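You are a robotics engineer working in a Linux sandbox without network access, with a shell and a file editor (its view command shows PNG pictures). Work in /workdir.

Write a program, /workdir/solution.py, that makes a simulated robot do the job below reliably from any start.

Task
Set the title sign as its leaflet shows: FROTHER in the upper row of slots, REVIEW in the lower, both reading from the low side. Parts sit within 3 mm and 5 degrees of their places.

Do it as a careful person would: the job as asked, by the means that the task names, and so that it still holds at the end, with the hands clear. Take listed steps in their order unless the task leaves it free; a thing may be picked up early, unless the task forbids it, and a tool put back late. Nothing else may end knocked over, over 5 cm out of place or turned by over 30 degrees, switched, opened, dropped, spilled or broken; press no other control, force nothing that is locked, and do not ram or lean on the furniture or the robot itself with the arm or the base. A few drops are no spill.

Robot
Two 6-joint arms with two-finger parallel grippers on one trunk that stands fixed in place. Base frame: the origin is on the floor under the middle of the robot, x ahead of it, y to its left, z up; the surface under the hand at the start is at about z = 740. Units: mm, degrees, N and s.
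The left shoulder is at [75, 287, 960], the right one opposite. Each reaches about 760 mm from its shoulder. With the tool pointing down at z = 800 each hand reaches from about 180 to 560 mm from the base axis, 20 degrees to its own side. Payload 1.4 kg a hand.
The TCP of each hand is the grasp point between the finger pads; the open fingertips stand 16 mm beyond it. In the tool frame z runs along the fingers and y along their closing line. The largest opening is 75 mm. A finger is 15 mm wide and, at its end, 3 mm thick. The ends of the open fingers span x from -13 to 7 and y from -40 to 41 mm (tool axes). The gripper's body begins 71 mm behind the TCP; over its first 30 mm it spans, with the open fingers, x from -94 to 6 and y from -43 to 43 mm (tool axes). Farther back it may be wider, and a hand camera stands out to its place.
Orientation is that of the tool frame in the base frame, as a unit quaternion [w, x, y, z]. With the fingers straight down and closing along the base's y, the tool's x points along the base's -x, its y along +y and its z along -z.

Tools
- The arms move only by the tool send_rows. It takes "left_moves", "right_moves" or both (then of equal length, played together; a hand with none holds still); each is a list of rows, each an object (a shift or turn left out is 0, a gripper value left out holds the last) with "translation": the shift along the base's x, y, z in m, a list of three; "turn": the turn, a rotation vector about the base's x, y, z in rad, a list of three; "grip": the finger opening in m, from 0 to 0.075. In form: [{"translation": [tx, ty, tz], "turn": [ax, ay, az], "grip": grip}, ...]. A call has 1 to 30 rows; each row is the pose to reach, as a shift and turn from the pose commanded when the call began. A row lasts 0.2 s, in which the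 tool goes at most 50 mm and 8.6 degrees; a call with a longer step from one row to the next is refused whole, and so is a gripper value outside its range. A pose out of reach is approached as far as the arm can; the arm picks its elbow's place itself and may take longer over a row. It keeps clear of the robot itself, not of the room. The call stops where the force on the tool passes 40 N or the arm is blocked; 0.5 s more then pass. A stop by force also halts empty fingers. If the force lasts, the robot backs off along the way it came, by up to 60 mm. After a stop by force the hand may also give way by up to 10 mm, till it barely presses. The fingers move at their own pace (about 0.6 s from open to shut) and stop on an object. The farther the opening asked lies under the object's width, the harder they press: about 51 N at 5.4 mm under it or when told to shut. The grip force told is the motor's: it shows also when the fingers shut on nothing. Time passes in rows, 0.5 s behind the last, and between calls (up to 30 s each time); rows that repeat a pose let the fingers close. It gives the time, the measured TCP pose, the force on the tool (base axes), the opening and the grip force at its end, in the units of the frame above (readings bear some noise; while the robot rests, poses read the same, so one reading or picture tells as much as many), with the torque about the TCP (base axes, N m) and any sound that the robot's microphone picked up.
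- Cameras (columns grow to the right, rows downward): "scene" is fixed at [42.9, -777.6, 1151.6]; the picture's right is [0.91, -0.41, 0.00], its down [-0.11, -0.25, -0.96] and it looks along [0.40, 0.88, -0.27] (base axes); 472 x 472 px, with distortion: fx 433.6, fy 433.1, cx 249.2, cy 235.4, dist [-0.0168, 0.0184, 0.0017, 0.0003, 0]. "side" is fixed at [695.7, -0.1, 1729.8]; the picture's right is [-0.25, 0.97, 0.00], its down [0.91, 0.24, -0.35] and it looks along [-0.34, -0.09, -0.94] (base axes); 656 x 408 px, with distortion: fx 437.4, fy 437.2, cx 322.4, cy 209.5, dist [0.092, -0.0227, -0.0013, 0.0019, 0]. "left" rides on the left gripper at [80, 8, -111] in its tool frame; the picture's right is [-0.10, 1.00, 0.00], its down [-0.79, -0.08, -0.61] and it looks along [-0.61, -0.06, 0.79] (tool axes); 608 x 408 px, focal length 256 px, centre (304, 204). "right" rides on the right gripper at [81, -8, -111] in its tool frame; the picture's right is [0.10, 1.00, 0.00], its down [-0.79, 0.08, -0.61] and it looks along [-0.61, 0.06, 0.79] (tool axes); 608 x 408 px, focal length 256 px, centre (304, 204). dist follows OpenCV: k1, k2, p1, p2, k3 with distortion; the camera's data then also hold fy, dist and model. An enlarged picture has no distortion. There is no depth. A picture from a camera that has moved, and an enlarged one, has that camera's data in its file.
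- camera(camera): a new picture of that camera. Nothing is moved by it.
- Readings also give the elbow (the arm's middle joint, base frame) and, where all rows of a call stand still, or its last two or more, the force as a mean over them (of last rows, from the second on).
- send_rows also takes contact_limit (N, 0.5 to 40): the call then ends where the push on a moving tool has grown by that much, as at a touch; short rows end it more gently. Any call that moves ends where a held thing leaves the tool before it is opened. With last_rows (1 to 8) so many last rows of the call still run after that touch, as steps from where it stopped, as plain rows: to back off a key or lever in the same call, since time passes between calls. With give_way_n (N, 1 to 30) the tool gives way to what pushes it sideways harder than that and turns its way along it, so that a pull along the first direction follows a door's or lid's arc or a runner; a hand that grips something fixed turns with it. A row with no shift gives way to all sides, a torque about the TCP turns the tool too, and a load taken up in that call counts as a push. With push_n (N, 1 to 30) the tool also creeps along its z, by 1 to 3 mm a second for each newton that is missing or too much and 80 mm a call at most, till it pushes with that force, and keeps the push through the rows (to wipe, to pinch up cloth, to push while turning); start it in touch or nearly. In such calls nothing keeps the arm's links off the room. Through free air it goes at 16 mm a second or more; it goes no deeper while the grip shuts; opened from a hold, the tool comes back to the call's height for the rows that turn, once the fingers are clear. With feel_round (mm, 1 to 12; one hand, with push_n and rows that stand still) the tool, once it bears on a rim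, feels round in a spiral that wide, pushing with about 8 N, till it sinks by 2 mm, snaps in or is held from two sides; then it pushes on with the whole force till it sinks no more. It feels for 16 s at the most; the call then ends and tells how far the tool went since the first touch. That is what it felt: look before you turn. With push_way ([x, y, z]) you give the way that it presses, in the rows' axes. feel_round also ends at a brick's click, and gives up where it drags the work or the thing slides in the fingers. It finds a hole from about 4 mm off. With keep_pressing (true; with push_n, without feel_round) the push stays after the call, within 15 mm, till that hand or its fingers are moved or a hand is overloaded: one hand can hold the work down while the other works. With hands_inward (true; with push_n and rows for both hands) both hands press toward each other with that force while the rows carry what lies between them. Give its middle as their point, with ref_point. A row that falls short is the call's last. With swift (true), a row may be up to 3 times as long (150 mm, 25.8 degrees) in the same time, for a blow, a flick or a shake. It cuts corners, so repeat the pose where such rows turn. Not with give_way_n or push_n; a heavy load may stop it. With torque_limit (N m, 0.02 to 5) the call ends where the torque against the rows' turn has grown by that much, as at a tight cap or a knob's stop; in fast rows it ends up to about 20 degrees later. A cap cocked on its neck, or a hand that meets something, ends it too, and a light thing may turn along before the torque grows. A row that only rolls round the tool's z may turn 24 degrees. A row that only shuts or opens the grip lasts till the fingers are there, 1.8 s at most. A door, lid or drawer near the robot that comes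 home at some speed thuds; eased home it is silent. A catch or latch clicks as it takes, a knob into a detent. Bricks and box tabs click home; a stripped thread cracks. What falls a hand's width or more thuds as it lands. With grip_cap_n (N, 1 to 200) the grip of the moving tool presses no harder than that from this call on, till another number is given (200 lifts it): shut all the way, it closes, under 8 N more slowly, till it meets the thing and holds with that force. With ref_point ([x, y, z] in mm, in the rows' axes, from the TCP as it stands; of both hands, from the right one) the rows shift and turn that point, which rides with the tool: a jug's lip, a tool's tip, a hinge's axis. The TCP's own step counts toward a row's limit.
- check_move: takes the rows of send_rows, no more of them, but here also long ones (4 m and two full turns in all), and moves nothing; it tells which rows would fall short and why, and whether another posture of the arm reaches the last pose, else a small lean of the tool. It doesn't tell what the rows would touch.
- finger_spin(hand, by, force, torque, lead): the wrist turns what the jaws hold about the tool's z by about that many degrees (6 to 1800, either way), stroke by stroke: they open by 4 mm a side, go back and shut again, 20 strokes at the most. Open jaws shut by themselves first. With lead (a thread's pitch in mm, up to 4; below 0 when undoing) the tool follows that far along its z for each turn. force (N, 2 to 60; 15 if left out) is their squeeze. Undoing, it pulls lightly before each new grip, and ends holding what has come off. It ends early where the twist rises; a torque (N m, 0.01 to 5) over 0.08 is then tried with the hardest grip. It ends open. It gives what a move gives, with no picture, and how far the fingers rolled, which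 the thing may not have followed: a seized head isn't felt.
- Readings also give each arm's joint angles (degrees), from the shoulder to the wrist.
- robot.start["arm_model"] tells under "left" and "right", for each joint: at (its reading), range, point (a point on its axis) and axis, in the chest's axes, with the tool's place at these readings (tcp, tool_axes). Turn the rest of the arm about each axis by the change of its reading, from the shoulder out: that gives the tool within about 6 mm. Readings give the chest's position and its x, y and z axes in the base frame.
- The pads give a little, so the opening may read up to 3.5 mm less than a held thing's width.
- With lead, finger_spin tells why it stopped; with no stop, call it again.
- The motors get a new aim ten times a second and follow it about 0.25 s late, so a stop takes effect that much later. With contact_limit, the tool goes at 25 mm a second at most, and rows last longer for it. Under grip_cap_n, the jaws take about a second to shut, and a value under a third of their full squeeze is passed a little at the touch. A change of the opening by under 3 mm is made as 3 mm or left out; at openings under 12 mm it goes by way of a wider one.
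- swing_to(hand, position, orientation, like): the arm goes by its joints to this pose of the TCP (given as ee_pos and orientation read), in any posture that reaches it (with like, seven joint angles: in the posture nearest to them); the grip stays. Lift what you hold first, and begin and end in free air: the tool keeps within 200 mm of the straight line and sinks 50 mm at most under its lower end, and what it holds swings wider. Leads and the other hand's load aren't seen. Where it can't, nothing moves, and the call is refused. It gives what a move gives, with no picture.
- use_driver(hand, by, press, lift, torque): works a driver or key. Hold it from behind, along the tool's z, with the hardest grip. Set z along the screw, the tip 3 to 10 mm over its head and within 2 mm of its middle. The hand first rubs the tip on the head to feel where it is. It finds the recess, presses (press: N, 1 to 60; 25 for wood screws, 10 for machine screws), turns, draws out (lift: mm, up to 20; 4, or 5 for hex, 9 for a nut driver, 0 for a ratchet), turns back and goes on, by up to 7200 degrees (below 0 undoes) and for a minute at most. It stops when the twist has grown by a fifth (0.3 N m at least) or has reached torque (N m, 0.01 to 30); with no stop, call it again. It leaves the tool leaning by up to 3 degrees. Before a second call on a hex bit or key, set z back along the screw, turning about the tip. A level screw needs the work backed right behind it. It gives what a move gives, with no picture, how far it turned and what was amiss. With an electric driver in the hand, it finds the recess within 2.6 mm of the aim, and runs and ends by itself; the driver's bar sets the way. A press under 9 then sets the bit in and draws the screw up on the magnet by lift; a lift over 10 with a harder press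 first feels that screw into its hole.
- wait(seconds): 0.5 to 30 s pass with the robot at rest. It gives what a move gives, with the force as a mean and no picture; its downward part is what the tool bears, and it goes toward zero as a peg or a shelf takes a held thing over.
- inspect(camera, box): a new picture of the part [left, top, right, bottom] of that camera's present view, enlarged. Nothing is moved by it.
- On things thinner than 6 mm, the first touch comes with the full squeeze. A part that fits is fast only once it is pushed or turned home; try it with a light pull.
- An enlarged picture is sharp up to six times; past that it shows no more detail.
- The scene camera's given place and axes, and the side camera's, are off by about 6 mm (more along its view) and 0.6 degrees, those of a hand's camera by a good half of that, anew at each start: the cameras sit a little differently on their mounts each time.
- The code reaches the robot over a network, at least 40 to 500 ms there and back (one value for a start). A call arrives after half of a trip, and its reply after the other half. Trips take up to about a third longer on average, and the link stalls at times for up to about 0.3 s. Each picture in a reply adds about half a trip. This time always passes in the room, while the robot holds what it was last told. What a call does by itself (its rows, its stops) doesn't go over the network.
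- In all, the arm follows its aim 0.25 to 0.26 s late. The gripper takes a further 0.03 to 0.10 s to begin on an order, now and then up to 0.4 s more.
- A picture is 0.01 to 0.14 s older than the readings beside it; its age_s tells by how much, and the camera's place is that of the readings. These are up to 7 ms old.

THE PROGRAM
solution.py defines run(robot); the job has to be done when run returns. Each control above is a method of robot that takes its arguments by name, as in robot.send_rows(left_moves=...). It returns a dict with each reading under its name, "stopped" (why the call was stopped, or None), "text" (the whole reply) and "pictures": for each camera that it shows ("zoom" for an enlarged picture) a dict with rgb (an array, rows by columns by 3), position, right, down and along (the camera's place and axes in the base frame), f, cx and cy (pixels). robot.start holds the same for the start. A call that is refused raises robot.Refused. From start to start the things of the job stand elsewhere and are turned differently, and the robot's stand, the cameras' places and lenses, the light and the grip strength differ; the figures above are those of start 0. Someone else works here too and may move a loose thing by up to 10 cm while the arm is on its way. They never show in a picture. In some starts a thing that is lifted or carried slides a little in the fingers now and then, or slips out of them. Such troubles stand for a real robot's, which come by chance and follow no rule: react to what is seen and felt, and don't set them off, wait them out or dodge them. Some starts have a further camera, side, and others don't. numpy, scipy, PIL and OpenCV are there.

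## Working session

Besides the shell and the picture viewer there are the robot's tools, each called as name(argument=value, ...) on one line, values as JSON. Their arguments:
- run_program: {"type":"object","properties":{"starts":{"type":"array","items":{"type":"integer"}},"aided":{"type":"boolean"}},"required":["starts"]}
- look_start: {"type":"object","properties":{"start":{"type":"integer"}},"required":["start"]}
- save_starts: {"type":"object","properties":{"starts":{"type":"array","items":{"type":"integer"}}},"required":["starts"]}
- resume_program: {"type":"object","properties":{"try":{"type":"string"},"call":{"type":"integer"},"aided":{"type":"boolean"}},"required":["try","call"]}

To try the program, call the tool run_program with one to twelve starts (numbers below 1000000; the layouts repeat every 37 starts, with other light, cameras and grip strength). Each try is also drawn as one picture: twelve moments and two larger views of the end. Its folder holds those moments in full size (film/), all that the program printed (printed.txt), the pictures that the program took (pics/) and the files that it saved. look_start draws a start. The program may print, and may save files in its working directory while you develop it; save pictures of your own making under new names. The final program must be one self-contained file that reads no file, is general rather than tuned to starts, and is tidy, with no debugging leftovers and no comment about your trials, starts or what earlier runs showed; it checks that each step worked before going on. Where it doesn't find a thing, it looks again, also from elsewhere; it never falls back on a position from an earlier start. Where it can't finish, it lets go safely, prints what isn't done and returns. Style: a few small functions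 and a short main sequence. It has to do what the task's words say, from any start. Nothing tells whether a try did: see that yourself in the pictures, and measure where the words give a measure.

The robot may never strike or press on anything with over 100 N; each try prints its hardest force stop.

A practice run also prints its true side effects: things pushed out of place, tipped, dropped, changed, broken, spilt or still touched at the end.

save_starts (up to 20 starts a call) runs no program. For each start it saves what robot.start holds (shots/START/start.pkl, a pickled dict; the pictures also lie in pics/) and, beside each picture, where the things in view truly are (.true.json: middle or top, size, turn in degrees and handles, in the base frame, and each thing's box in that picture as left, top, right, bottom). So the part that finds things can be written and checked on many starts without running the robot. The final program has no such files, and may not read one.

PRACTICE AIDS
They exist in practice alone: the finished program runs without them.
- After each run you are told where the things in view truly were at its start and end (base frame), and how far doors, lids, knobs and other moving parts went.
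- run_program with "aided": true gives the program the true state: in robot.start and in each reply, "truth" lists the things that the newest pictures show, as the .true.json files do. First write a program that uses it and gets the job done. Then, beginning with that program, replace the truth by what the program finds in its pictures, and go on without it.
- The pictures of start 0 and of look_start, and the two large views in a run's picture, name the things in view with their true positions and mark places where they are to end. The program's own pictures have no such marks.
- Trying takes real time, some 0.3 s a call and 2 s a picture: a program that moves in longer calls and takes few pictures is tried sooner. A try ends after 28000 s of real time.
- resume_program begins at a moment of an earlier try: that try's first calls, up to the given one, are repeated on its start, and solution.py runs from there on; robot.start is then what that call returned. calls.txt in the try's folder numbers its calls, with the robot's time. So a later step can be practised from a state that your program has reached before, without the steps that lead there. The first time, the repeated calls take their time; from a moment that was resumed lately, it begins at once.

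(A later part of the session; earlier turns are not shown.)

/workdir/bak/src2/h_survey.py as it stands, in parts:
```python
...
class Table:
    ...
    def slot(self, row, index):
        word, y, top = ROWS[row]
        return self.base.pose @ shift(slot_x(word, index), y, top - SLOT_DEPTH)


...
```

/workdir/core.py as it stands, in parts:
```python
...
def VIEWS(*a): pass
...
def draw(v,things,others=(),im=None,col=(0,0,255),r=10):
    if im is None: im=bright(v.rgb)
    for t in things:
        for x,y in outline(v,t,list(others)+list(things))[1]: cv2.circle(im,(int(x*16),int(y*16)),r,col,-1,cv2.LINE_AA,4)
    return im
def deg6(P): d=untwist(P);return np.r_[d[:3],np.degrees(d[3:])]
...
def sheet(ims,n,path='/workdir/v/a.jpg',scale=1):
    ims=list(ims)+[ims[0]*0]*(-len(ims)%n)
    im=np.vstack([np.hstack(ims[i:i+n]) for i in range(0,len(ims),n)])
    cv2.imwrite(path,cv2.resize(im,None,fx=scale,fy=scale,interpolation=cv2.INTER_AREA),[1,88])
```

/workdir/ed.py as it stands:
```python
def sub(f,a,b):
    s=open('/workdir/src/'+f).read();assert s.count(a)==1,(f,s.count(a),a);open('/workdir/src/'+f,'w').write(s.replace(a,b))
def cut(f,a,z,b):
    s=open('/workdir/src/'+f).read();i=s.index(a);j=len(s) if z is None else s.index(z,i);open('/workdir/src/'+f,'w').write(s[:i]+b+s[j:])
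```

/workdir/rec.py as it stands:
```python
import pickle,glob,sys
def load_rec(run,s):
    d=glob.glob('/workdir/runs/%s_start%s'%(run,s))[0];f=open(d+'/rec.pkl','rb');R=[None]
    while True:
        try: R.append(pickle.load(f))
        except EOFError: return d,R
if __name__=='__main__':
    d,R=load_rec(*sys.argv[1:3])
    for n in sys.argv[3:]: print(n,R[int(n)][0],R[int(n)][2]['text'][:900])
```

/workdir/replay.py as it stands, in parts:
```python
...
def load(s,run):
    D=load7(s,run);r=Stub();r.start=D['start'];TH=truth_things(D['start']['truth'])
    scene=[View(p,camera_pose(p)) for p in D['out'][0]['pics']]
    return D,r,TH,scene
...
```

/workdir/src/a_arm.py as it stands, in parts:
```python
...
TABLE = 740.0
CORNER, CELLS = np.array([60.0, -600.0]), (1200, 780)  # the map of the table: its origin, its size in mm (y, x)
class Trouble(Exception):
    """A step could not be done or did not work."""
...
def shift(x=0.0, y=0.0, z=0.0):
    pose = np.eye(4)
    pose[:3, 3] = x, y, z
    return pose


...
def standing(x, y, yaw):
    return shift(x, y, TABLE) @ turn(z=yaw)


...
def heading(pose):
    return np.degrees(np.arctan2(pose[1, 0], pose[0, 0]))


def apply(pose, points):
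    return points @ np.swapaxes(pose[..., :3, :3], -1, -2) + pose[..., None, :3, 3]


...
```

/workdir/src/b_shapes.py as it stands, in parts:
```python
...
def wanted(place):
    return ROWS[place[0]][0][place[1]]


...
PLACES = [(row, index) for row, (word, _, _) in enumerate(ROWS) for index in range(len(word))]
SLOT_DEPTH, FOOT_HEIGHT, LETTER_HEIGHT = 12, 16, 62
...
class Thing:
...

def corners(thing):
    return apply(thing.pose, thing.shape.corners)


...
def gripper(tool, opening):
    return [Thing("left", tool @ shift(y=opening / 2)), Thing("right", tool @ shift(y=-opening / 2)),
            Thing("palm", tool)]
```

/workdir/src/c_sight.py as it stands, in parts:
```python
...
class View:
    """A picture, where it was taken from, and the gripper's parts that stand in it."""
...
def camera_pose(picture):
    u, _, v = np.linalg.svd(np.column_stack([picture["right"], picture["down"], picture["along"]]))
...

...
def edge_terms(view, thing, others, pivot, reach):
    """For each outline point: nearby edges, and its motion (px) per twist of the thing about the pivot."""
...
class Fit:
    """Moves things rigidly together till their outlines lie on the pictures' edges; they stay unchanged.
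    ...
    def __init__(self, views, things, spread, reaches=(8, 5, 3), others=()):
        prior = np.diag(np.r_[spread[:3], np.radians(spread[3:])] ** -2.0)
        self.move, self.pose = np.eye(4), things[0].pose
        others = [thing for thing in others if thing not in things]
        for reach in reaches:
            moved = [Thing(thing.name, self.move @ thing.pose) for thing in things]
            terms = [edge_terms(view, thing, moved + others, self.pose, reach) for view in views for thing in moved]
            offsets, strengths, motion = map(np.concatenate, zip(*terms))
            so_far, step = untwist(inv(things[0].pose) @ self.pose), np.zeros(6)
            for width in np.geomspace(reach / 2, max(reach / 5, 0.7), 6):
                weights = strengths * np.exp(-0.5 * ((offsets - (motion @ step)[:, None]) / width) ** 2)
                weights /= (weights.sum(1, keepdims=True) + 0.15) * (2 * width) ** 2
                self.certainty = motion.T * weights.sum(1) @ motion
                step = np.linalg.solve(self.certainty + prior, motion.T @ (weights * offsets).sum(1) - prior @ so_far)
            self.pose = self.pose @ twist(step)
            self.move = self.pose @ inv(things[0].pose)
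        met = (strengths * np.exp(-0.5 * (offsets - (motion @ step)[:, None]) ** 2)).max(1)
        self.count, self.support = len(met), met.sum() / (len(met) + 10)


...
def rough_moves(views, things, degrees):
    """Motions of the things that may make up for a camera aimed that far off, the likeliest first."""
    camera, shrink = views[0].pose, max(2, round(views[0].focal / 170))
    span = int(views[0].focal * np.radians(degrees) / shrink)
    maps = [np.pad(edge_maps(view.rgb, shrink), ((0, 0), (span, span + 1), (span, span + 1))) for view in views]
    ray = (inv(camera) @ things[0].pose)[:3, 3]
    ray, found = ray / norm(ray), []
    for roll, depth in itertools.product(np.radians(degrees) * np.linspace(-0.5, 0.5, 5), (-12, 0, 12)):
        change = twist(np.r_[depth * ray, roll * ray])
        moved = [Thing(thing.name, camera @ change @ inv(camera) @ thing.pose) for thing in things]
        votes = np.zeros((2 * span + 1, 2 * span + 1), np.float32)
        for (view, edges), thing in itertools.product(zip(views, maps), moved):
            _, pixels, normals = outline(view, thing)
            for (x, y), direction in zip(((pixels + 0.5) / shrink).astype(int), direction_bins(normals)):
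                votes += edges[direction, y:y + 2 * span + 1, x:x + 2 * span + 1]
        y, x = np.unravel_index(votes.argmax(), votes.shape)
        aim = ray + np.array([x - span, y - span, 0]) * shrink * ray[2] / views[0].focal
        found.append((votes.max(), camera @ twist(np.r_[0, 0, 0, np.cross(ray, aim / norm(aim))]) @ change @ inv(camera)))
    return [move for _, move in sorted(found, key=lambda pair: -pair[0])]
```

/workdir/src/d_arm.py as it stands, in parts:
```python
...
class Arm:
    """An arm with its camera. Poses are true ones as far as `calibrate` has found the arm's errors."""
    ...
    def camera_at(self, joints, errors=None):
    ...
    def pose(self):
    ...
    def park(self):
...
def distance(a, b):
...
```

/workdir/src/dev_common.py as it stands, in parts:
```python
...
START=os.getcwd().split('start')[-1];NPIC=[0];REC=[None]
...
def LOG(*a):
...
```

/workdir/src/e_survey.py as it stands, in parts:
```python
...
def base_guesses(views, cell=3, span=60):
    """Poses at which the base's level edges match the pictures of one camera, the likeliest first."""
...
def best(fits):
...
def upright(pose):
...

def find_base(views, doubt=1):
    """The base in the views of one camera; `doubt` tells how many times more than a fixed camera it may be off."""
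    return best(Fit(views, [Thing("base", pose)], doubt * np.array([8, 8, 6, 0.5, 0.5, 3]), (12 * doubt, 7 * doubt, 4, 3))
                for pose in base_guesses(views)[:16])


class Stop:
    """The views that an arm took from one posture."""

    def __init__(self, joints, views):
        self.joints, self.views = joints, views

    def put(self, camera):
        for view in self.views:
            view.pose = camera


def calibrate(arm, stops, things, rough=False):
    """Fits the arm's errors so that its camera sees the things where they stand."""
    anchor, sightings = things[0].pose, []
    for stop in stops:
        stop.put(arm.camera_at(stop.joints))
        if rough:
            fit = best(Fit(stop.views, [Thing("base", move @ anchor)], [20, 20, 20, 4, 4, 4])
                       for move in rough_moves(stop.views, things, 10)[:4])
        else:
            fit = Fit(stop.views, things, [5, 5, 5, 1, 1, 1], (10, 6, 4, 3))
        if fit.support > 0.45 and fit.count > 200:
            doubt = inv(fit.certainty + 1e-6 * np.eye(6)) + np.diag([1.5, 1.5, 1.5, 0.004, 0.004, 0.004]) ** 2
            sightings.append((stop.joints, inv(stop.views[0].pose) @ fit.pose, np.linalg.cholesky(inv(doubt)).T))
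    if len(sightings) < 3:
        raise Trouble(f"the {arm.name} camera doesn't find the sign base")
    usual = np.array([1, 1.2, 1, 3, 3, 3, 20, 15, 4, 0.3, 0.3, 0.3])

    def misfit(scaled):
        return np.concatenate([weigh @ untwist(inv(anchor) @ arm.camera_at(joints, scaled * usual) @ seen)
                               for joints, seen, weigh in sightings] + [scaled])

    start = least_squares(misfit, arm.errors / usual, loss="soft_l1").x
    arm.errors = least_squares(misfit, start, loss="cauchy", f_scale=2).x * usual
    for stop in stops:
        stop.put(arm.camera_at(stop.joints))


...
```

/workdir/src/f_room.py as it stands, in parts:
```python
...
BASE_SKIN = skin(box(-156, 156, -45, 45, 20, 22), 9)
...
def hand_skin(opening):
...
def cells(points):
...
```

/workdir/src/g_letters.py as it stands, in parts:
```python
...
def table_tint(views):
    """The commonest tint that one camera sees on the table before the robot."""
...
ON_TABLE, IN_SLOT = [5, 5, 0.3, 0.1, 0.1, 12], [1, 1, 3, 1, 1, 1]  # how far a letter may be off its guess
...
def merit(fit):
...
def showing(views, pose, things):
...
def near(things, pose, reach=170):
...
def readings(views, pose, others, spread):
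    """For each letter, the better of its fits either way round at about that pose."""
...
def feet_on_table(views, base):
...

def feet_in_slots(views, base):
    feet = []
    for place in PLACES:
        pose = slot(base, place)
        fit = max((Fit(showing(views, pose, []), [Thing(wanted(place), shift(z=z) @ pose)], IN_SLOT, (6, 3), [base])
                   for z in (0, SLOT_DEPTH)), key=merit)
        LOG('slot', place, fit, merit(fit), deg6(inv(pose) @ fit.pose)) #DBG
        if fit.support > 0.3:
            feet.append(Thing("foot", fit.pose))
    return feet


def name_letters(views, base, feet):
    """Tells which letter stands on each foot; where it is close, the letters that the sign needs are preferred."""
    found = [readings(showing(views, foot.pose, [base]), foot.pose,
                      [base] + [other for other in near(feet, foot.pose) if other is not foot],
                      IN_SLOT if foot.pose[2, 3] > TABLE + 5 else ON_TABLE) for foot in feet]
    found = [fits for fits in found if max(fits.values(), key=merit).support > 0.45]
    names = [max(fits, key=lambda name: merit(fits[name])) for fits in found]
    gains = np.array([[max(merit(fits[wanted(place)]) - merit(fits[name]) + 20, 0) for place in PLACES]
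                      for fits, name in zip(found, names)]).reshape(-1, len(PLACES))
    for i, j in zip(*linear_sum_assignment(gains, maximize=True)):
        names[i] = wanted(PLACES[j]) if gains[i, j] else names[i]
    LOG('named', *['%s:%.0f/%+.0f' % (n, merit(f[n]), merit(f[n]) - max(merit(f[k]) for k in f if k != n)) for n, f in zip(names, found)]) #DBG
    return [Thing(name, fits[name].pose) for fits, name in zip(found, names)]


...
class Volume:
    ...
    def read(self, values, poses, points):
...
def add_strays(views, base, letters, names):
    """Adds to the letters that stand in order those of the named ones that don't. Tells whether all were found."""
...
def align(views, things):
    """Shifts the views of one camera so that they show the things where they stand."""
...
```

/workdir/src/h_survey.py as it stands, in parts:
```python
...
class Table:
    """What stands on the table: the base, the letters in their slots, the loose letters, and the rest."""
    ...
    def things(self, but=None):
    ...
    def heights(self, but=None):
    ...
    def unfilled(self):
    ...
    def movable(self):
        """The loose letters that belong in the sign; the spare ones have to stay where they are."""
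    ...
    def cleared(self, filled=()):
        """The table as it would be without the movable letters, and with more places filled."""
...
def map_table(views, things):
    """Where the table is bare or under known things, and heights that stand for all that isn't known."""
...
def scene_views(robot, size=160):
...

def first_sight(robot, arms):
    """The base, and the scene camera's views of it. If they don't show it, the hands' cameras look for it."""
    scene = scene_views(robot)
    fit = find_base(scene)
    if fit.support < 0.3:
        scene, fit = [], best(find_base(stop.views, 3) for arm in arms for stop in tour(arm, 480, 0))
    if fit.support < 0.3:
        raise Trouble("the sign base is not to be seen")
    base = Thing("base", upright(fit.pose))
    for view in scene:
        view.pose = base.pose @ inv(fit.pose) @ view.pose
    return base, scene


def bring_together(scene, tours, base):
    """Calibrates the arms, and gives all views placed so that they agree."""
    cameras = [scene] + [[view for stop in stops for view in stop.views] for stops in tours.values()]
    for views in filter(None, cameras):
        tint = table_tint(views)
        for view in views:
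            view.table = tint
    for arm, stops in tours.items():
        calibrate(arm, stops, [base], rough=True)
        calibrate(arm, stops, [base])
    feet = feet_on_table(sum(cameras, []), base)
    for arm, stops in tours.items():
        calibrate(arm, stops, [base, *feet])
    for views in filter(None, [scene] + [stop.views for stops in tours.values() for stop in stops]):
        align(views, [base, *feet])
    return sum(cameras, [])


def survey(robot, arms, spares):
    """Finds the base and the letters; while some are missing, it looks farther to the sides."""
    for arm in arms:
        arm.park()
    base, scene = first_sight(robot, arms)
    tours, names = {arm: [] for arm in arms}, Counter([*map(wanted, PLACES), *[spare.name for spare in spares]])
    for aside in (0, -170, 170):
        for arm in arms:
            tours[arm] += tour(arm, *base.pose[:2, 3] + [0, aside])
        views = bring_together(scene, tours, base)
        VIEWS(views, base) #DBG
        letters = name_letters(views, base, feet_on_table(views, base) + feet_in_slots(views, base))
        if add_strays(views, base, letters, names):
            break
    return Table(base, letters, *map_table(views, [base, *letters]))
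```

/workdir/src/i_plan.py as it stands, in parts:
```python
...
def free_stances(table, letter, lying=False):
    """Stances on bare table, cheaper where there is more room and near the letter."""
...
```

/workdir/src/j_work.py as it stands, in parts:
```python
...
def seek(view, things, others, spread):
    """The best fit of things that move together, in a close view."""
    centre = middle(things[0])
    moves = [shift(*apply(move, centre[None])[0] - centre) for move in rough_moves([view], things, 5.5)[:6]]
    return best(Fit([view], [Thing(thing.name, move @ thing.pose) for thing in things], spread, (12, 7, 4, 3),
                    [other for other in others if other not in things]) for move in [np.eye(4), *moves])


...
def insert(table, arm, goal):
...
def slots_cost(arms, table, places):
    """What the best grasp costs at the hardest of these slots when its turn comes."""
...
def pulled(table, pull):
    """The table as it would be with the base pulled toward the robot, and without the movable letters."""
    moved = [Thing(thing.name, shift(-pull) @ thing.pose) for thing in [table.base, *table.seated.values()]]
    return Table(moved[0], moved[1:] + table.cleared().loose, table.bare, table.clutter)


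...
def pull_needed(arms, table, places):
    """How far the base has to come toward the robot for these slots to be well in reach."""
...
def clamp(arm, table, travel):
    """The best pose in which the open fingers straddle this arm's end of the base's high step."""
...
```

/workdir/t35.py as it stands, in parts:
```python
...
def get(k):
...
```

```bash
cd /workdir; cat > t61.py <<'EOF'
from t35 import *
run,s,n=sys.argv[1:4]
T=pickle.load(open(f'runs/{run}_start{s}/table{n}.pkl','rb'))
arms,_=get(0)
t=Table(Thing('base',T['base']),[Thing(*l) for l in T['letters']],T['bare'],T['clutter'])
places=[p for p in t.unfilled() if p[0]==1]
for pull in range(0,260,20): print(pull,'%.1f'%slots_cost(arms,pulled(t,pull),places),end=' | ')
pull=pull_needed(arms,t,places);print('pull',pull)
tools=[clamp(a,t,-pull) for a in arms]
swept = np.vstack([apply(t.base.pose, BASE_SKIN), *[apply(tool, hand_skin(75))[::3] for tool in tools]])
P=np.vstack([swept + [x, 0, 0] for x in np.linspace(0, -pull, 20)]);P=P[P[:,2]<TABLE+72]
h=t.heights();im=np.dstack([h*2,T['bare']*90,T['clutter']*3]).astype(np.uint8)
im[cells(P)]=255
lane=KDTree(P[:,:2])
for st in free_stances(t,t.movable()[0])[::12]:
    cv2.circle(im,tuple((st.pose[:2,3]-CORNER).astype(int).tolist()),3,(0,255,255) if lane.query(st.pose[:2,3])[0]>45 else (0,0,255),-1)
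cv2.imwrite('v/a.jpg',im[200:950][::-1])
EOF
OMP_NUM_THREADS=1 python3 t61.py 026 15 552
```

```text
0 inf | 20 inf | 40 inf | 60 inf | 80 inf | 100 inf | 120 inf | 140 inf | 160 inf | 180 5.6 | 200 2.1 | 220 2.1 | 240 2.1 | pull 200
```

View /workdir/v/a.jpg

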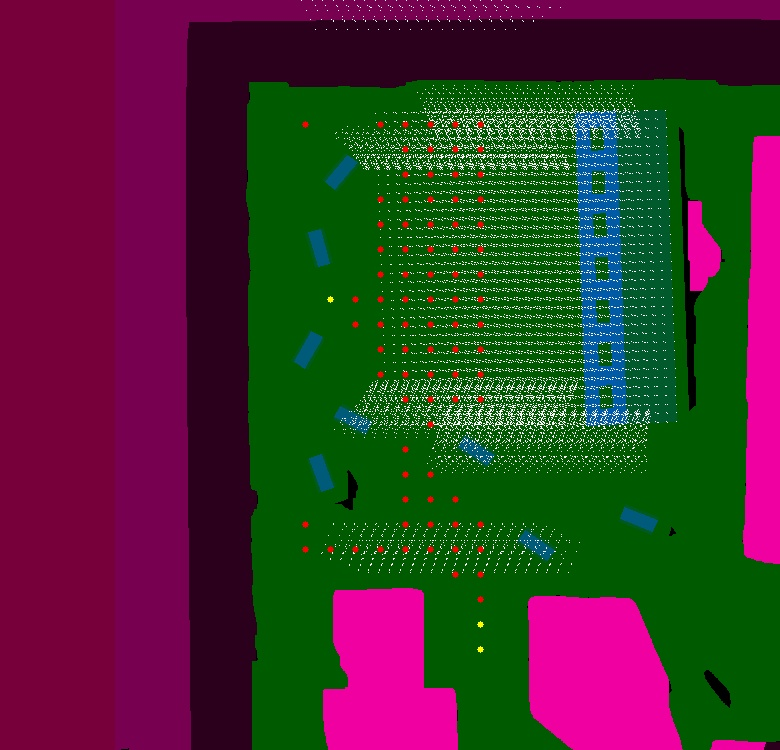

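```bash
cd /workdir; cat > /tmp/e2.py <<'EOF'
import sys; sys.path.insert(0,'/workdir')
from ed import *
cut('e_survey.py','def calibrate(arm, stops, things, rough=False):','        if fit.support > 0.45','''def calibrate(arm, stops, things, rough=False):
    """Fits the arm's errors so that its camera sees the things where they stand."""
    anchor, sightings = things[0].pose, []
    for stop in stops:
        stop.put(arm.camera_at(stop.joints))
        if rough:
            fit = best(Fit(stop.views, moved(move, things), [20, 20, 20, 4, 4, 4])
                       for move in rough_moves(stop.views, things, 10)[:4])
        else:
            fit = Fit(stop.views, things, [5, 5, 5, 1, 1, 1], (10, 6, 4, 3))
        LOG('cal', arm.name, rough, fit) #DBG
''')
sub('b_shapes.py','def corners(thing):','''def moved(move, things):
    return [Thing(thing.name, move @ thing.pose) for thing in things]


def corners(thing):''')
sub('c_sight.py','''            moved = [Thing(thing.name, self.move @ thing.pose) for thing in things]
            terms = [edge_terms(view, thing, moved + others, self.pose, reach) for view in views for thing in moved]
''','''            placed = moved(self.move, things)
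            terms = [edge_terms(view, thing, placed + others, self.pose, reach) for view in views for thing in placed]
''')
sub('c_sight.py','''        moved = [Thing(thing.name, camera @ change @ inv(camera) @ thing.pose) for thing in things]
''','')
sub('c_sight.py','itertools.product(zip(views, maps), moved):','itertools.product(zip(views, maps), moved(camera @ change @ inv(camera), things)):')
sub('j_work.py','''Fit([view], [Thing(thing.name, move @ thing.pose) for thing in things], spread''','''Fit([view], moved(move, things), spread''')
sub('j_work.py','''    moved = [Thing(thing.name, shift(-pull) @ thing.pose) for thing in [table.base, *table.seated.values()]]
    return Table(moved[0], moved[1:] + table.cleared().loose, table.bare, table.clutter)''','''    base, *seated = moved(shift(-pull), [table.base, *table.seated.values()])
    return Table(base, seated + table.cleared().loose, table.bare, table.clutter)''')
EOF
python3 /tmp/e2.py; ls runs/026_start12/pics | sed -n '1,6p'; cat runs/026_start12/pics/$(ls runs/026_start12/pics | grep 'zoom.json' | head -1); ls runs/026_start12/pics | wc -l; grep -n inspect runs/026_start12/calls.txt | head -3; df -h /workdir | tail -1; du -sh runs
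```

```text
000_left.json
000_left.png
000_right.json
000_right.png
000_scene.json
000_scene.png
{"position": [167.8, -976.3, 1133.8], "right": [0.9651, -0.2618, 0.0], "down": [-0.0598, -0.2204, -0.9736], "along": [0.2549, 0.9396, -0.2284], "f": 1630.2, "cx": 389.9, "cy": 10.1, "age_s": 0.023}2164
3:3 5.3 s inspect
4:4 5.4 s inspect
5:5 5.5 s inspect
/dev/vda        252G  8.2G   73G  11% /
6.5G	runs
```

```bash
cd /workdir; cat > /tmp/e3.py <<'EOF'
import sys; sys.path.insert(0,'/workdir')
from ed import *
cut('g_letters.py','def feet_in_slots','    found = [fits for fits in found','''def in_slot(views, place, sign):
    """The letter of that place, fitted as sitting in its slot or perched on it."""
    pose, others = slot(sign[0], place), [thing for thing in sign if distance(thing.pose, slot(sign[0], place)) > 9]
    fit = max((Fit(showing(views, pose, []), [Thing(wanted(place), shift(z=z) @ pose)], IN_SLOT, (6, 3), others)
               for z in (0, SLOT_DEPTH)), key=merit)
    LOG('slot', place, fit, merit(fit), deg6(inv(pose) @ fit.pose)) #DBG
    return fit


def standing_letters(views, sign, filled):
    """The letters that are still in the places known to be filled, and all others that stand."""
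    fits = {place: in_slot(views, place, sign) for place in PLACES}
    kept = {place: Thing(wanted(place), fits[place].pose) for place in filled if fits[place].support > 0.3}
    feet = [Thing("foot", fit.pose) for place, fit in fits.items() if place not in kept and fit.support > 0.3]
    return [*kept.values(), *name_letters(views, [sign[0], *kept.values()], feet_on_table(views, sign[0]) + feet, kept)]


def name_letters(views, sign, feet, filled):
    """Tells which letter stands on each foot; where it is close, the letters that the sign needs are preferred."""
    found = [readings(showing(views, foot.pose, sign), foot.pose,
                      [other for other in near(sign + feet, foot.pose) if other is not foot],
                      IN_SLOT if foot.pose[2, 3] > TABLE + 5 else ON_TABLE) for foot in feet]
''')
sub('g_letters.py','''    gains = np.array([[max(merit(fits[wanted(place)]) - merit(fits[name]) + 20, 0) for place in PLACES]
                      for fits, name in zip(found, names)]).reshape(-1, len(PLACES))
    for i, j in zip(*linear_sum_assignment(gains, maximize=True)):
        names[i] = wanted(PLACES[j]) if gains[i, j] else names[i]
''','''    needed = [wanted(place) for place in PLACES if place not in filled]
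    gains = np.array([[max(merit(fits[need]) - merit(fits[name]) + 20, 0) for need in needed]
                      for fits, name in zip(found, names)]).reshape(len(found), len(needed))
    for i, j in zip(*linear_sum_assignment(gains, maximize=True)):
        names[i] = needed[j] if gains[i, j] else names[i]
''')
cut('h_survey.py','def bring_together',None,'''def bring_together(scene, tours, sign):
    """Calibrates the arms on the sign (the base and its letters), and gives all views, placed so that they agree."""
    cameras = [scene] + [[view for stop in stops for view in stop.views] for stops in tours.values()]
    for views in filter(None, cameras):
        tint = table_tint(views)
        for view in views:
            view.table = tint
    for arm, stops in tours.items():
        calibrate(arm, stops, sign, rough=True)
        calibrate(arm, stops, sign)
    marks = sign + feet_on_table(sum(cameras, []), sign[0])
    for arm, stops in tours.items():
        calibrate(arm, stops, marks)
    for views in filter(None, [scene] + [stop.views for stops in tours.values() for stop in stops]):
        align(views, marks)
    return sum(cameras, [])


def survey(robot, arms, filled, spares):
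    """Finds the base and the letters; while some are missing, it looks farther to the sides."""
    for arm in arms:
        arm.park()
    base, scene = first_sight(robot, arms)
    sign = [base] + [Thing(wanted(place), slot(base, place)) for place in filled]
    tours, names = {arm: [] for arm in arms}, Counter([*map(wanted, PLACES), *[spare.name for spare in spares]])
    for aside in (0, -170, 170):
        for arm in arms:
            tours[arm] += tour(arm, *base.pose[:2, 3] + [0, aside])
        views = bring_together(scene, tours, sign)
        VIEWS(views, base) #DBG
        letters = standing_letters(views, sign, filled)
        if add_strays(views, base, letters, names):
            break
    return Table(base, letters, *map_table(views, [base, *letters]))
''')
sub('k_main.py','survey(robot, arms, spares)','survey(robot, arms, table.seated if table else [], spares)')
EOF
python3 /tmp/e3.py; cat > replay.py <<'EOF'
"""offline replay of a recorded survey: replay.py RUN START last_call nfilled"""
from core import *
import core,pickle,json,time
from rec import load_rec
def setup(run,s,end):
    d,R=load_rec(run,s)
    class Rb: start=pickle.load(open(d+'/start.pkl','rb'))
    arms=[Arm(Rb,n) for n in('left','right')]
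    first=max(n for n in range(1,end+1) if R[n][0]=='inspect' and R[n][1]['camera']=='scene' and not(R[n-1][0]=='inspect' and R[n-1][1]['camera']=='scene'))
    def pic(n):
        p=dict(R[n][2]['pictures']['zoom']);p['rgb']=cv2.imread('%s/pics/%03d_zoom.png'%(d,n))[...,::-1].copy();return p
    scene=[];tours={a.name:[] for a in arms};last=None
    for n in range(first,end+1):
        m,k,r=R[n]
        if m!='inspect':
            for a in arms: a.read(r)
            continue
        if k['camera']=='scene': p=pic(n);scene.append(View(p,camera_pose(p)));continue
        a=arms[k['camera']=='right']
        if k['box'][1]!=0 or k['box'][3]!=204: continue
        if last!=a.name: tours[a.name].append([]);last=a.name
        cam=a.camera_at(a.joints);v=View(pic(n),cam,gripper(cam@inv(a.mount),a.opening))
        if k['box'][0]==0: tours[a.name][-1].append(Stop(a.joints,[v]))
        else: tours[a.name][-1][-1].views.append(v)
    core.scene_views=lambda r:scene
    def tour(arm,x,y):
        print('tour',arm.name,len(tours[arm.name]),'%.0fs'%(time.time()-T0))
        return tours[arm.name].pop(0)
    core.tour=tour;Arm.park=lambda s:None
    return Rb,arms
if __name__=='__main__':
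    Rb,arms=setup(sys.argv[1],sys.argv[2],int(sys.argv[3]));T0=time.time()
    def L(*a):
        if a[0]=='cal': print('%s%s %.2f/%d'%(a[1][0],'R'*a[2],a[3].support,a[3].count),end=' ')
        elif a[0]=='slot': print('\n'*(a[1]==(0,0))+'%s %.2f/%d z%.1f'%(wanted(a[1]),a[2].support,a[2].count,a[4][2]),end=' | ')
        elif a[0]=='named': print('\n',*a)
    core.LOG=L
    T=core.survey(Rb,arms,PLACES[:int(sys.argv[4])],[])
    print('\nseated',''.join(l.name for l in T.seated.values()),'loose',*['%s(%.0f,%.0f,%.0f)'%(l.name,*l.pose[:3,3]) for l in T.loose],'%.0fs'%(time.time()-T0))
EOF
export OMP_NUM_THREADS=1; (timeout 500 python3 replay.py 026 12 1687 13 > /tmp/o1 2>&1 &  timeout 500 python3 replay.py 026 17 1025 13 > /tmp/o2 2>&1; wait); cat /tmp/o1 /tmp/o2 | cut -c1-1500
```

```text
[ WARN:0@0.768] global loadsave.cpp:275 findDecoder imread_('/workdir/runs/026_start12/pics/1638_zoom.png'): can't open/read file: check file path/integrity
Traceback (most recent call last):
  File "/workdir/replay.py", line 32, in <module>
    Rb,arms=setup(sys.argv[1],sys.argv[2],int(sys.argv[3]));T0=time.time()
            ~~~~~^^^^^^^^^^^^^^^^^^^^^^^^^^^^^^^^^^^^^^^^^^
  File "/workdir/replay.py", line 18, in setup
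    if k['camera']=='scene': p=pic(n);scene.append(View(p,camera_pose(p)));continue
                               ~~~^^^
  File "/workdir/replay.py", line 11, in pic
    p=dict(R[n][2]['pictures']['zoom']);p['rgb']=cv2.imread('%s/pics/%03d_zoom.png'%(d,n))[...,::-1].copy();return p
                                                 ~~~~~~~~~~~~~~~~~~~~~~~~~~~~~~~~~~~~~~~~~^^^^^^^^^^
TypeError: 'NoneType' object is not subscriptable
[ WARN:0@0.978] global loadsave.cpp:275 findDecoder imread_('/workdir/runs/026_start17/pics/983_zoom.png'): can't open/read file: check file path/integrity
Traceback (most recent call last):
  File "/workdir/replay.py", line 32, in <module>
    Rb,arms=setup(sys.argv[1],sys.argv[2],int(sys.argv[3]));T0=time.time()
            ~~~~~^^^^^^^^^^^^^^^^^^^^^^^^^^^^^^^^^^^^^^^^^^
  File "/workdir/replay.py", line 18, in setup
    if k['camera']=='scene': p=pic(n);scene.append(View(p,camera_pose(p)));continue
                               ~~~^^^
  File "/workdir/replay.py", line 11, in pic
    p=dict(R[n][2]['pictures']['zoom']);p['rgb']=cv2.imread('%s/pics/%03d_zoom.png'%(d,n))[...,::-1].copy();return p
                                                 ~~~~~~~~~~~~~~~~~~~~~~~~~~~~~~~~~~~~~~~~~^^^^^^^^^^
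TypeError: 'NoneType' object is not subscriptable
```

```bash
cd /workdir; ls runs/026_start12/pics | grep png | sed -n '5,9p;$p'; sed -i "s|'%s/pics/%03d_zoom.png'%(d,n)|'%s/pics/%03d_zoom.png'%(d,sum(x[0]=='inspect' for x in R[1:n+1]))|" replay.py
export OMP_NUM_THREADS=1; (timeout 500 python3 replay.py 026 12 1687 13 > /tmp/o1 2>&1 &  timeout 500 python3 replay.py 026 17 1025 13 > /tmp/o2 2>&1; wait); cat /tmp/o1 /tmp/o2 | cut -c1-1500
```

```text
004_zoom.png
005_zoom.png
006_zoom.png
007_zoom.png
008_zoom.png
999_zoom.png
[ WARN:0@0.622] global loadsave.cpp:275 findDecoder imread_('/workdir/runs/026_start12/pics/909_zoom.png'): can't open/read file: check file path/integrity
Traceback (most recent call last):
  File "/workdir/replay.py", line 32, in <module>
    Rb,arms=setup(sys.argv[1],sys.argv[2],int(sys.argv[3]));T0=time.time()
            ~~~~~^^^^^^^^^^^^^^^^^^^^^^^^^^^^^^^^^^^^^^^^^^
  File "/workdir/replay.py", line 18, in setup
    if k['camera']=='scene': p=pic(n);scene.append(View(p,camera_pose(p)));continue
                               ~~~^^^
  File "/workdir/replay.py", line 11, in pic
    p=dict(R[n][2]['pictures']['zoom']);p['rgb']=cv2.imread('%s/pics/%03d_zoom.png'%(d,sum(x[0]=='inspect' for x in R[1:n+1])))[...,::-1].copy();return p
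                                                 ~~~~~~~~~~~~~~~~~~~~~~~~~~~~~~~~~~~~~~~~~~~~~~~~~~~~~~~~~~~~~~~~~~~~~~~~~~~~~~^^^^^^^^^^
TypeError: 'NoneType' object is not subscriptable
[ WARN:0@0.818] global loadsave.cpp:275 findDecoder imread_('/workdir/runs/026_start17/pics/530_zoom.png'): can't open/read file: check file path/integrity
Traceback (most recent call last):
  File "/workdir/replay.py", line 32, in <module>
    Rb,arms=setup(sys.argv[1],sys.argv[2],int(sys.argv[3]));T0=time.time()
            ~~~~~^^^^^^^^^^^^^^^^^^^^^^^^^^^^^^^^^^^^^^^^^^
  File "/workdir/replay.py", line 18, in setup
    if k['camera']=='scene': p=pic(n);scene.append(View(p,camera_pose(p)));continue
                               ~~~^^^
  File "/workdir/replay.py", line 11, in pic
    p=dict(R[n][2]['pictures']['zoom']);p['rgb']=cv2.imread('%s/pics/%03d_zoom.png'%(d,sum(x[0]=='inspect' for x in R[1:n+1])))[...,::-1].copy();return p
                                                 ~~~~~~~~~~~~~~~~~~~~~~~~~~~~~~~~~~~~~~~~~~~~~~~~~~~~~~~~~~~~~~~~~~~~~~~~~~~~~~^^^^^^^^^^
TypeError: 'NoneType' object is not subscriptable
```

```bash
cd /workdir; python3 - <<'EOF'
import glob,json,collections
from rec import load_rec
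d,R=load_rec('026','12')
fs=sorted((int(f.split('/')[-1].split('_')[0]),f.split('/')[-1]) for f in glob.glob(d+'/pics/*.png'))
print(len(fs),fs[:8],fs[-3:],collections.Counter(f.split('_')[1] for _,f in fs),sum(x[0]=='inspect' for x in R[1:]))
print([i for i in range(1,1100) if i not in dict(fs)][:40])
for n in range(1,12): print(n,R[n][0],R[n][1].get('camera'),R[n][2].get('pictures',{}).get('zoom',{}).get('cx'))
for i in range(4,9): print(i,json.load(open(d+'/pics/%03d_zoom.json'%i))['cx'])
EOF
```

```text
1082 [(0, '000_left.png'), (0, '000_right.png'), (0, '000_scene.png'), (0, '000_side.png'), (4, '004_zoom.png'), (5, '005_zoom.png'), (6, '006_zoom.png'), (7, '007_zoom.png')] [(1967, '1967_zoom.png'), (1969, '1969_zoom.png'), (1970, '1970_zoom.png')] Counter({'zoom.png': 1078, 'left.png': 1, 'right.png': 1, 'scene.png': 1, 'side.png': 1}) 1078
[1, 2, 3, 10, 11, 13, 16, 19, 20, 23, 26, 29, 30, 33, 36, 37, 38, 40, 42, 44, 47, 50, 51, 54, 57, 60, 61, 64, 65, 66, 68, 69, 70, 71, 73, 74, 75, 77, 78, 79]
1 send_rows None None
2 send_rows None None
3 inspect scene 389.9
4 inspect scene 103.9
5 inspect scene -185.0
6 inspect scene 389.9
7 inspect scene 103.9
8 inspect scene -185.0
9 send_rows None None
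10 inspect left 304.0
11 send_rows None None
4 389.9
5 103.9
6 -185.0
7 389.9
8 103.9
```

```bash
cd /workdir; python3 - <<'EOF'
s=open('replay.py').read()
s=s.replace("'%s/pics/%03d_zoom.png'%(d,sum(x[0]=='inspect' for x in R[1:n+1]))","F[sum(x[0]=='inspect' for x in R[1:n])]")
s=s.replace("    def pic(n):","    F=sorted(glob.glob(d+'/pics/*_zoom.png'),key=lambda f:int(f.split('/')[-1].split('_')[0]))\n    def pic(n):")
open('replay.py','w').write(s)
EOF
export OMP_NUM_THREADS=1; (timeout 550 python3 replay.py 026 12 1687 13 > /tmp/o1 2>&1 &  timeout 550 python3 replay.py 026 17 1025 13 > /tmp/o2 2>&1; wait); cat /tmp/o1 /tmp/o2 | cut -c1-1500
```

```text
tour left 1 4s
tour right 1 4s
lR 0.61/1574 lR 0.73/190 lR 0.31/1353 lR 0.60/1434 lR 0.33/1618 lR 0.35/2102 lR 0.32/1496 Traceback (most recent call last):
  File "/workdir/replay.py", line 39, in <module>
    T=core.survey(Rb,arms,PLACES[:int(sys.argv[4])],[])
  File "/workdir/src/h_survey.py", line 143, in survey
    views = bring_together(scene, tours, sign)
  File "/workdir/src/h_survey.py", line 123, in bring_together
    calibrate(arm, stops, sign, rough=True)
    ~~~~~~~~~^^^^^^^^^^^^^^^^^^^^^^^^^^^^^^
  File "/workdir/src/e_survey.py", line 68, in calibrate
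    raise Trouble(f"the {arm.name} camera doesn't find the sign base")
core.Trouble: the left camera doesn't find the sign base
tour left 1 4s
tour right 1 4s
lR 0.08/1383 lR 0.09/1360 lR 0.10/1254 lR 0.11/2007 lR 0.08/1462 Traceback (most recent call last):
  File "/workdir/replay.py", line 39, in <module>
    T=core.survey(Rb,arms,PLACES[:int(sys.argv[4])],[])
  File "/workdir/src/h_survey.py", line 143, in survey
    views = bring_together(scene, tours, sign)
  File "/workdir/src/h_survey.py", line 123, in bring_together
    calibrate(arm, stops, sign, rough=True)
    ~~~~~~~~~^^^^^^^^^^^^^^^^^^^^^^^^^^^^^^
  File "/workdir/src/e_survey.py", line 68, in calibrate
    raise Trouble(f"the {arm.name} camera doesn't find the sign base")
core.Trouble: the left camera doesn't find the sign base
```

```bash
cd /workdir; cat > t62.py <<'EOF'
from replay import *
import replay
replay.T0=time.time()
Rb,arms=setup(sys.argv[1],sys.argv[2],int(sys.argv[3]))
_,R=load_rec(*sys.argv[1:3])
print([(t['centre'],t['yaw']) for r in R[int(sys.argv[3])-12:int(sys.argv[3])] for t in r[2].get('truth',[]) if 'sign base' in t['name']][:1])
scene=core.scene_views(Rb)
fits=sorted([Fit(scene, [Thing("base", pose)], [8, 8, 6, 0.5, 0.5, 3], (12, 7, 4, 3)) for pose in base_guesses(scene)[:16]],key=lambda f:-f.support*f.count**.5)
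for f in fits[:16:2]: print(f.pose[:3,3],'%.0f %.2f %d'%(heading(f.pose),f.support,f.count))
base=Thing('base',fits[0].pose)
sign=[base]+[Thing(wanted(p),slot(base,p)) for p in PLACES]
ims=[cv2.resize(draw(v,sign,r=20),(408,408)) for v in scene[:6]]
sheet(ims,3,'v/%s.jpg'%sys.argv[4])
EOF
export OMP_NUM_THREADS=1; python3 t62.py 026 12 1687 a >/tmp/o1 2>&1 & python3 t62.py 026 17 1025 b > /tmp/o2 2>&1; wait; cat /tmp/o1 /tmp/o2
```

```text
[([542.0, 0.0, 781.0], 82.0)]
[537.29 -35.39 735.2 ] 83 0.33 1148
[338.69 106.13 737.74] 4 0.23 877
[348.84 102.09 739.74] 0 0.21 969
[399.17 105.08 739.36] 2 0.19 973
[ 524.99 -102.2   740.53] 79 0.15 1335
[289.63 -62.15 737.7 ] -179 0.21 580
[ 258.65 -333.43  740.93] -90 0.14 1181
[ 683.46 -151.25  735.93] -85 0.13 1054
[([597.0, -132.0, 781.0], 89.0)]
[ 406.86 -412.87  738.51] 80 0.32 819
[ 368.92 -271.53  739.19] -91 0.24 1072
[ 400.67 -400.59  743.82] 77 0.29 682
[370.37  61.44 744.47] -90 0.15 1949
[479.41 257.37 737.91] -0 0.21 833
[ 279.49 -129.75  740.92] 90 0.16 1019
[453.08 169.39 740.66] 177 0.11 1725
[369.15  -1.28 739.76] -88 0.09 1780
```

View /workdir/v/b.jpg

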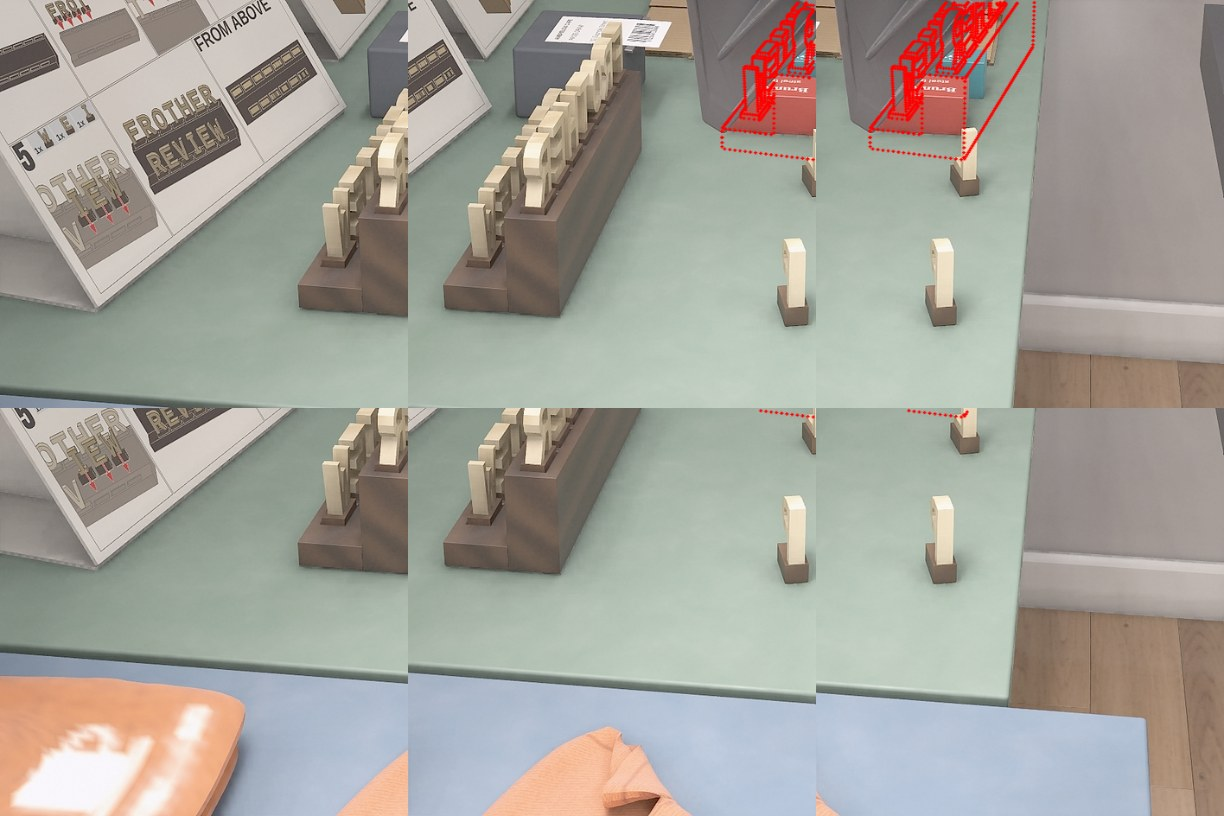

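```bash
cd /workdir; cat > /tmp/e4.py <<'EOF'
import sys; sys.path.insert(0,'/workdir')
from ed import *
cut('e_survey.py','def find_base(','class Stop:','''def sign_at(pose, filled):
    """The base at that pose, and the letters of the filled places."""
    base = Thing("base", pose)
    return [base] + [Thing(wanted(place), slot(base, place)) for place in filled]


def find_base(views, filled, guesses, doubt=1):
    """The base in the views of one camera, which may be off `doubt` times as far as a fixed one."""
    spread = doubt * np.array([8, 8, 6, 0.5, 0.5, 3])
    return best(Fit(views, sign_at(pose, filled), spread, (16 * doubt, 8 * doubt, 4, 3))
                for pose in guesses + base_guesses(views)[:16])


''')
cut('h_survey.py','def first_sight','def bring_together','''def first_sight(robot, arms, before):
    """The sign, and the scene camera's views of it. If they don't show it, the hands' cameras look for it."""
    filled = before.seated if before else []
    guesses = [shift(x, y) @ before.base.pose for x in (-15, 0, 15) for y in (-25, 0, 25)] if before else []
    scene = scene_views(robot)
    fit = find_base(scene, filled, guesses)
    LOG('scene', fit) #DBG
    if fit.support < 0.36:
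        scene = []
        fit = best(find_base(stop.views, filled, [], 3) for arm in arms for stop in tour(arm, 480, 0))
    if fit.support < 0.36:
        raise Trouble("the sign base is not to be seen")
    for view in scene:
        view.pose = upright(fit.pose) @ inv(fit.pose) @ view.pose
    return sign_at(upright(fit.pose), filled), scene


''')
cut('h_survey.py','def survey(','    tours, names','''def survey(robot, arms, before, spares):
    """Finds the base and the letters; while some are missing, it looks farther to the sides."""
    for arm in arms:
        arm.park()
    sign, scene = first_sight(robot, arms, before)
    base = sign[0]
''')
sub('h_survey.py','standing_letters(views, sign, filled)','standing_letters(views, sign, before.seated if before else [])')
sub('k_main.py','survey(robot, arms, table.seated if table else [], spares)','survey(robot, arms, table, spares)')
EOF
python3 /tmp/e4.py; cat > t63.py <<'EOF'
from replay import *
import replay,re
rng=np.random.default_rng(0)
for spec in sys.argv[1:]:
    run,s=spec.split(':');d,R=load_rec(run,s)
    F=sorted(glob.glob(d+'/pics/*_zoom.png'),key=lambda f:int(f.split('/')[-1].split('_')[0]));idx=np.cumsum([0]+[x[0]=='inspect' for x in R[1:]])
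    firsts=[n for n in range(1,len(R)) if R[n][0]=='inspect' and R[n][1]['camera']=='scene' and not(R[n-1] and R[n-1][0]=='inspect' and R[n-1][1]['camera']=='scene')]
    for n0 in firsts[:2]+firsts[2:-1][1::3]+firsts[2:][-1:]:
        scene=[];n=n0;T={}
        while R[n][0]=='inspect' and R[n][1]['camera']=='scene':
            p=dict(R[n][2]['pictures']['zoom']);p['rgb']=cv2.imread(F[idx[n]-1])[...,::-1].copy();scene.append(View(p,camera_pose(p)));n+=1
        tr=[t for r in R[n0:n0+45] for t in r[2].get('truth',[]) if 'centre' in t]
        b=[t for t in tr if 'sign base' in t['name']][0];P=standing(*b['centre'][:2],b['yaw']);B=Thing('base',P)
        filled=[p for p in PLACES if any('letter' in t['name'] and norm(np.array(t['centre'])-slot(B,p)[:3,3]-[0,0,31])<8 for t in tr)]
        if n0==firsts[0]: off=None
        if off is None: g=[]
        else: E=standing(*P[:2,3]+off+rng.normal(0,8,2),b['yaw']+rng.normal(0,1.2));g=[shift(x, y) @ E for x in (-15, 0, 15) for y in (-25, 0, 25)]
        t=time.time();f=find_base(scene,filled,g);e=f.pose[:2,3]-P[:2,3]
        if off is None: off=e
        w=find_base(scene,filled,[]) if g else f
        print(spec,n0,len(filled),'s%.2f n%d'%(f.support,f.count),(e-off).round(),'%.1f'%(heading(f.pose)-b['yaw']),'%.0fs'%(time.time()-t),'| coarse only s%.2f'%w.support,(w.pose[:2,3]-P[:2,3]-off).round(),flush=True)
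EOF
export OMP_NUM_THREADS=1; (timeout 570 python3 t63.py 026:2 026:12 025:7 > /tmp/o1 2>&1 &  timeout 570 python3 t63.py 026:17 026:15 025:14 024:3 > /tmp/o2 2>&1; wait); cat /tmp/o1 /tmp/o2 | cut -c1-150
```

```text
026:2 3 0 s0.68 n937 [0. 0.] -0.5 4s | coarse only s0.68 [0. 0.]
026:2 206 7 s0.68 n2238 [1. 0.] 0.1 17s | coarse only s0.68 [1. 0.]
026:2 498 13 s0.69 n2638 [ 1. -0.] 0.1 26s | coarse only s0.69 [ 1. -0.]
026:2 886 13 s0.65 n2418 [-2. -3.] -0.1 25s | coarse only s0.65 [-2. -3.]
026:2 1354 13 s0.71 n2756 [2. 3.] -0.1 21s | coarse only s0.71 [2. 3.]
026:2 1778 13 s0.66 n2360 [-0. -1.] -0.6 20s | coarse only s0.66 [-0. -1.]
026:2 2246 13 s0.73 n2696 [2. 1.] -0.5 23s | coarse only s0.73 [2. 1.]
026:12 3 0 s0.73 n1096 [0. 0.] -0.2 4s | coarse only s0.73 [0. 0.]
026:12 207 7 s0.67 n2784 [-2. -6.] -0.5 15s | coarse only s0.67 [-2. -6.]
026:12 433 13 s0.64 n3779 [-1. -3.] -0.7 26s | coarse only s0.64 [-1. -3.]
026:12 865 13 s0.67 n2631 [-2. -3.] -0.5 25s | coarse only s0.67 [-2. -3.]
026:12 1332 13 s0.65 n4024 [-1. -3.] 0.1 29s | coarse only s0.65 [-1. -3.]
026:12 1692 13 s0.65 n2619 [-1. -3.] 0.0 24s | coarse only s0.29 [ -9. -43.]
026:12 1854 13 s0.65 n2618 [-1. -3.] 0.0 25s | coarse only s0.26 [-13. -44.]
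025:7 3 0 s0.79 n1240 [0. 0.] -0.5 4s | coarse only s0.79 [0. 0.]
025:7 73 0 s0.73 n1142 [0. 0.] -0.5 8s | coarse only s0.73 [0. 0.]
025:7 439 13 s0.64 n3228 [ 0. -1.] -0.6 23s | coarse only s0.63 [ 0. -1.]
026:17 3 0 s0.78 n1555 [0. 0.] -0.5 4s | coarse only s0.78 [0. 0.]
026:17 195 7 s0.56 n2826 [-1.  2.] 0.0 21s | coarse only s0.21 [-118. -286.]
026:17 600 13 s0.58 n3704 [-1.  2.] 0.0 37s | coarse only s0.14 [-22. -36.]
026:17 1030 13 s0.63 n3774 [-1. -2.] 0.2 32s | coarse only s0.11 [-241.  184.]
026:17 1474 13 s0.64 n3844 [ 0. -3.] -0.7 33s | coarse only s0.19 [ -85. -186.]
026:17 1771 13 s0.61 n3650 [ 0. -1.] -0.1 29s | coarse only s0.31 [-8. 13.]
026:17 2220 13 s0.50 n4513 [ 0. -1.] -0.0 30s | coarse only s0.50 [ 0. -1.]
026:15 3 0 s0.73 n1271 [0. 0.] 0.1 4s | coarse only s0.73 [0. 0.]
026:15 116 0 s0.73 n1271 [-0.  0.] 0.1 9s | coarse only s0.73 [-0.  0.]
026:15 383 4 s0.62 n2219 [-2.  2.] 1.1 15s | coarse only s0.62 [-2.  2.]
026:15 644 7 s0.60 n2887 [-3.  4.] 1.0 21s | coarse only s0.60 [-2.  3.]
026:15 939 7 s0.60 n2887 [-3.  4.] 1.0 17s | coarse only s0.60 [-2.  3.]
026:15 1177 7 s0.60 n2887 [-3.  4.] 1.0 20s | coarse only s0.60 [-2.  3.]
026:15 1310 7 s0.60 n2887 [-3.  4.] 1.0 20s | coarse only s0.60 [-2.  3.]
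025:14 3 0 s0.81 n1035 [0. 0.] -0.4 3s | coarse only s0.81 [0. 0.]
025:14 88 0 s0.81 n1035 [-0. -0.] -0.3 7s | coarse only s0.81 [-0. -0.]
025:14 413 12 s0.71 n2787 [-1. -3.] 0.3 17s | coarse only s0.71 [-1. -3.]
025:14 602 12 s0.71 n2793 [-1. -3.] 0.3 17s | coarse only s0.71 [-1. -3.]
025:14 773 13 s0.71 n2862 [-1. -2.] 0.3 21s | coarse only s0.71 [-1. -2.]
024:3 3 0 s0.84 n1539 [0. 0.] -0.4 3s | coarse only s0.84 [0. 0.]
024:3 235 2 s0.73 n2189 [-1. -2.] -0.5 8s | coarse only s0.73 [-1. -2.]
```

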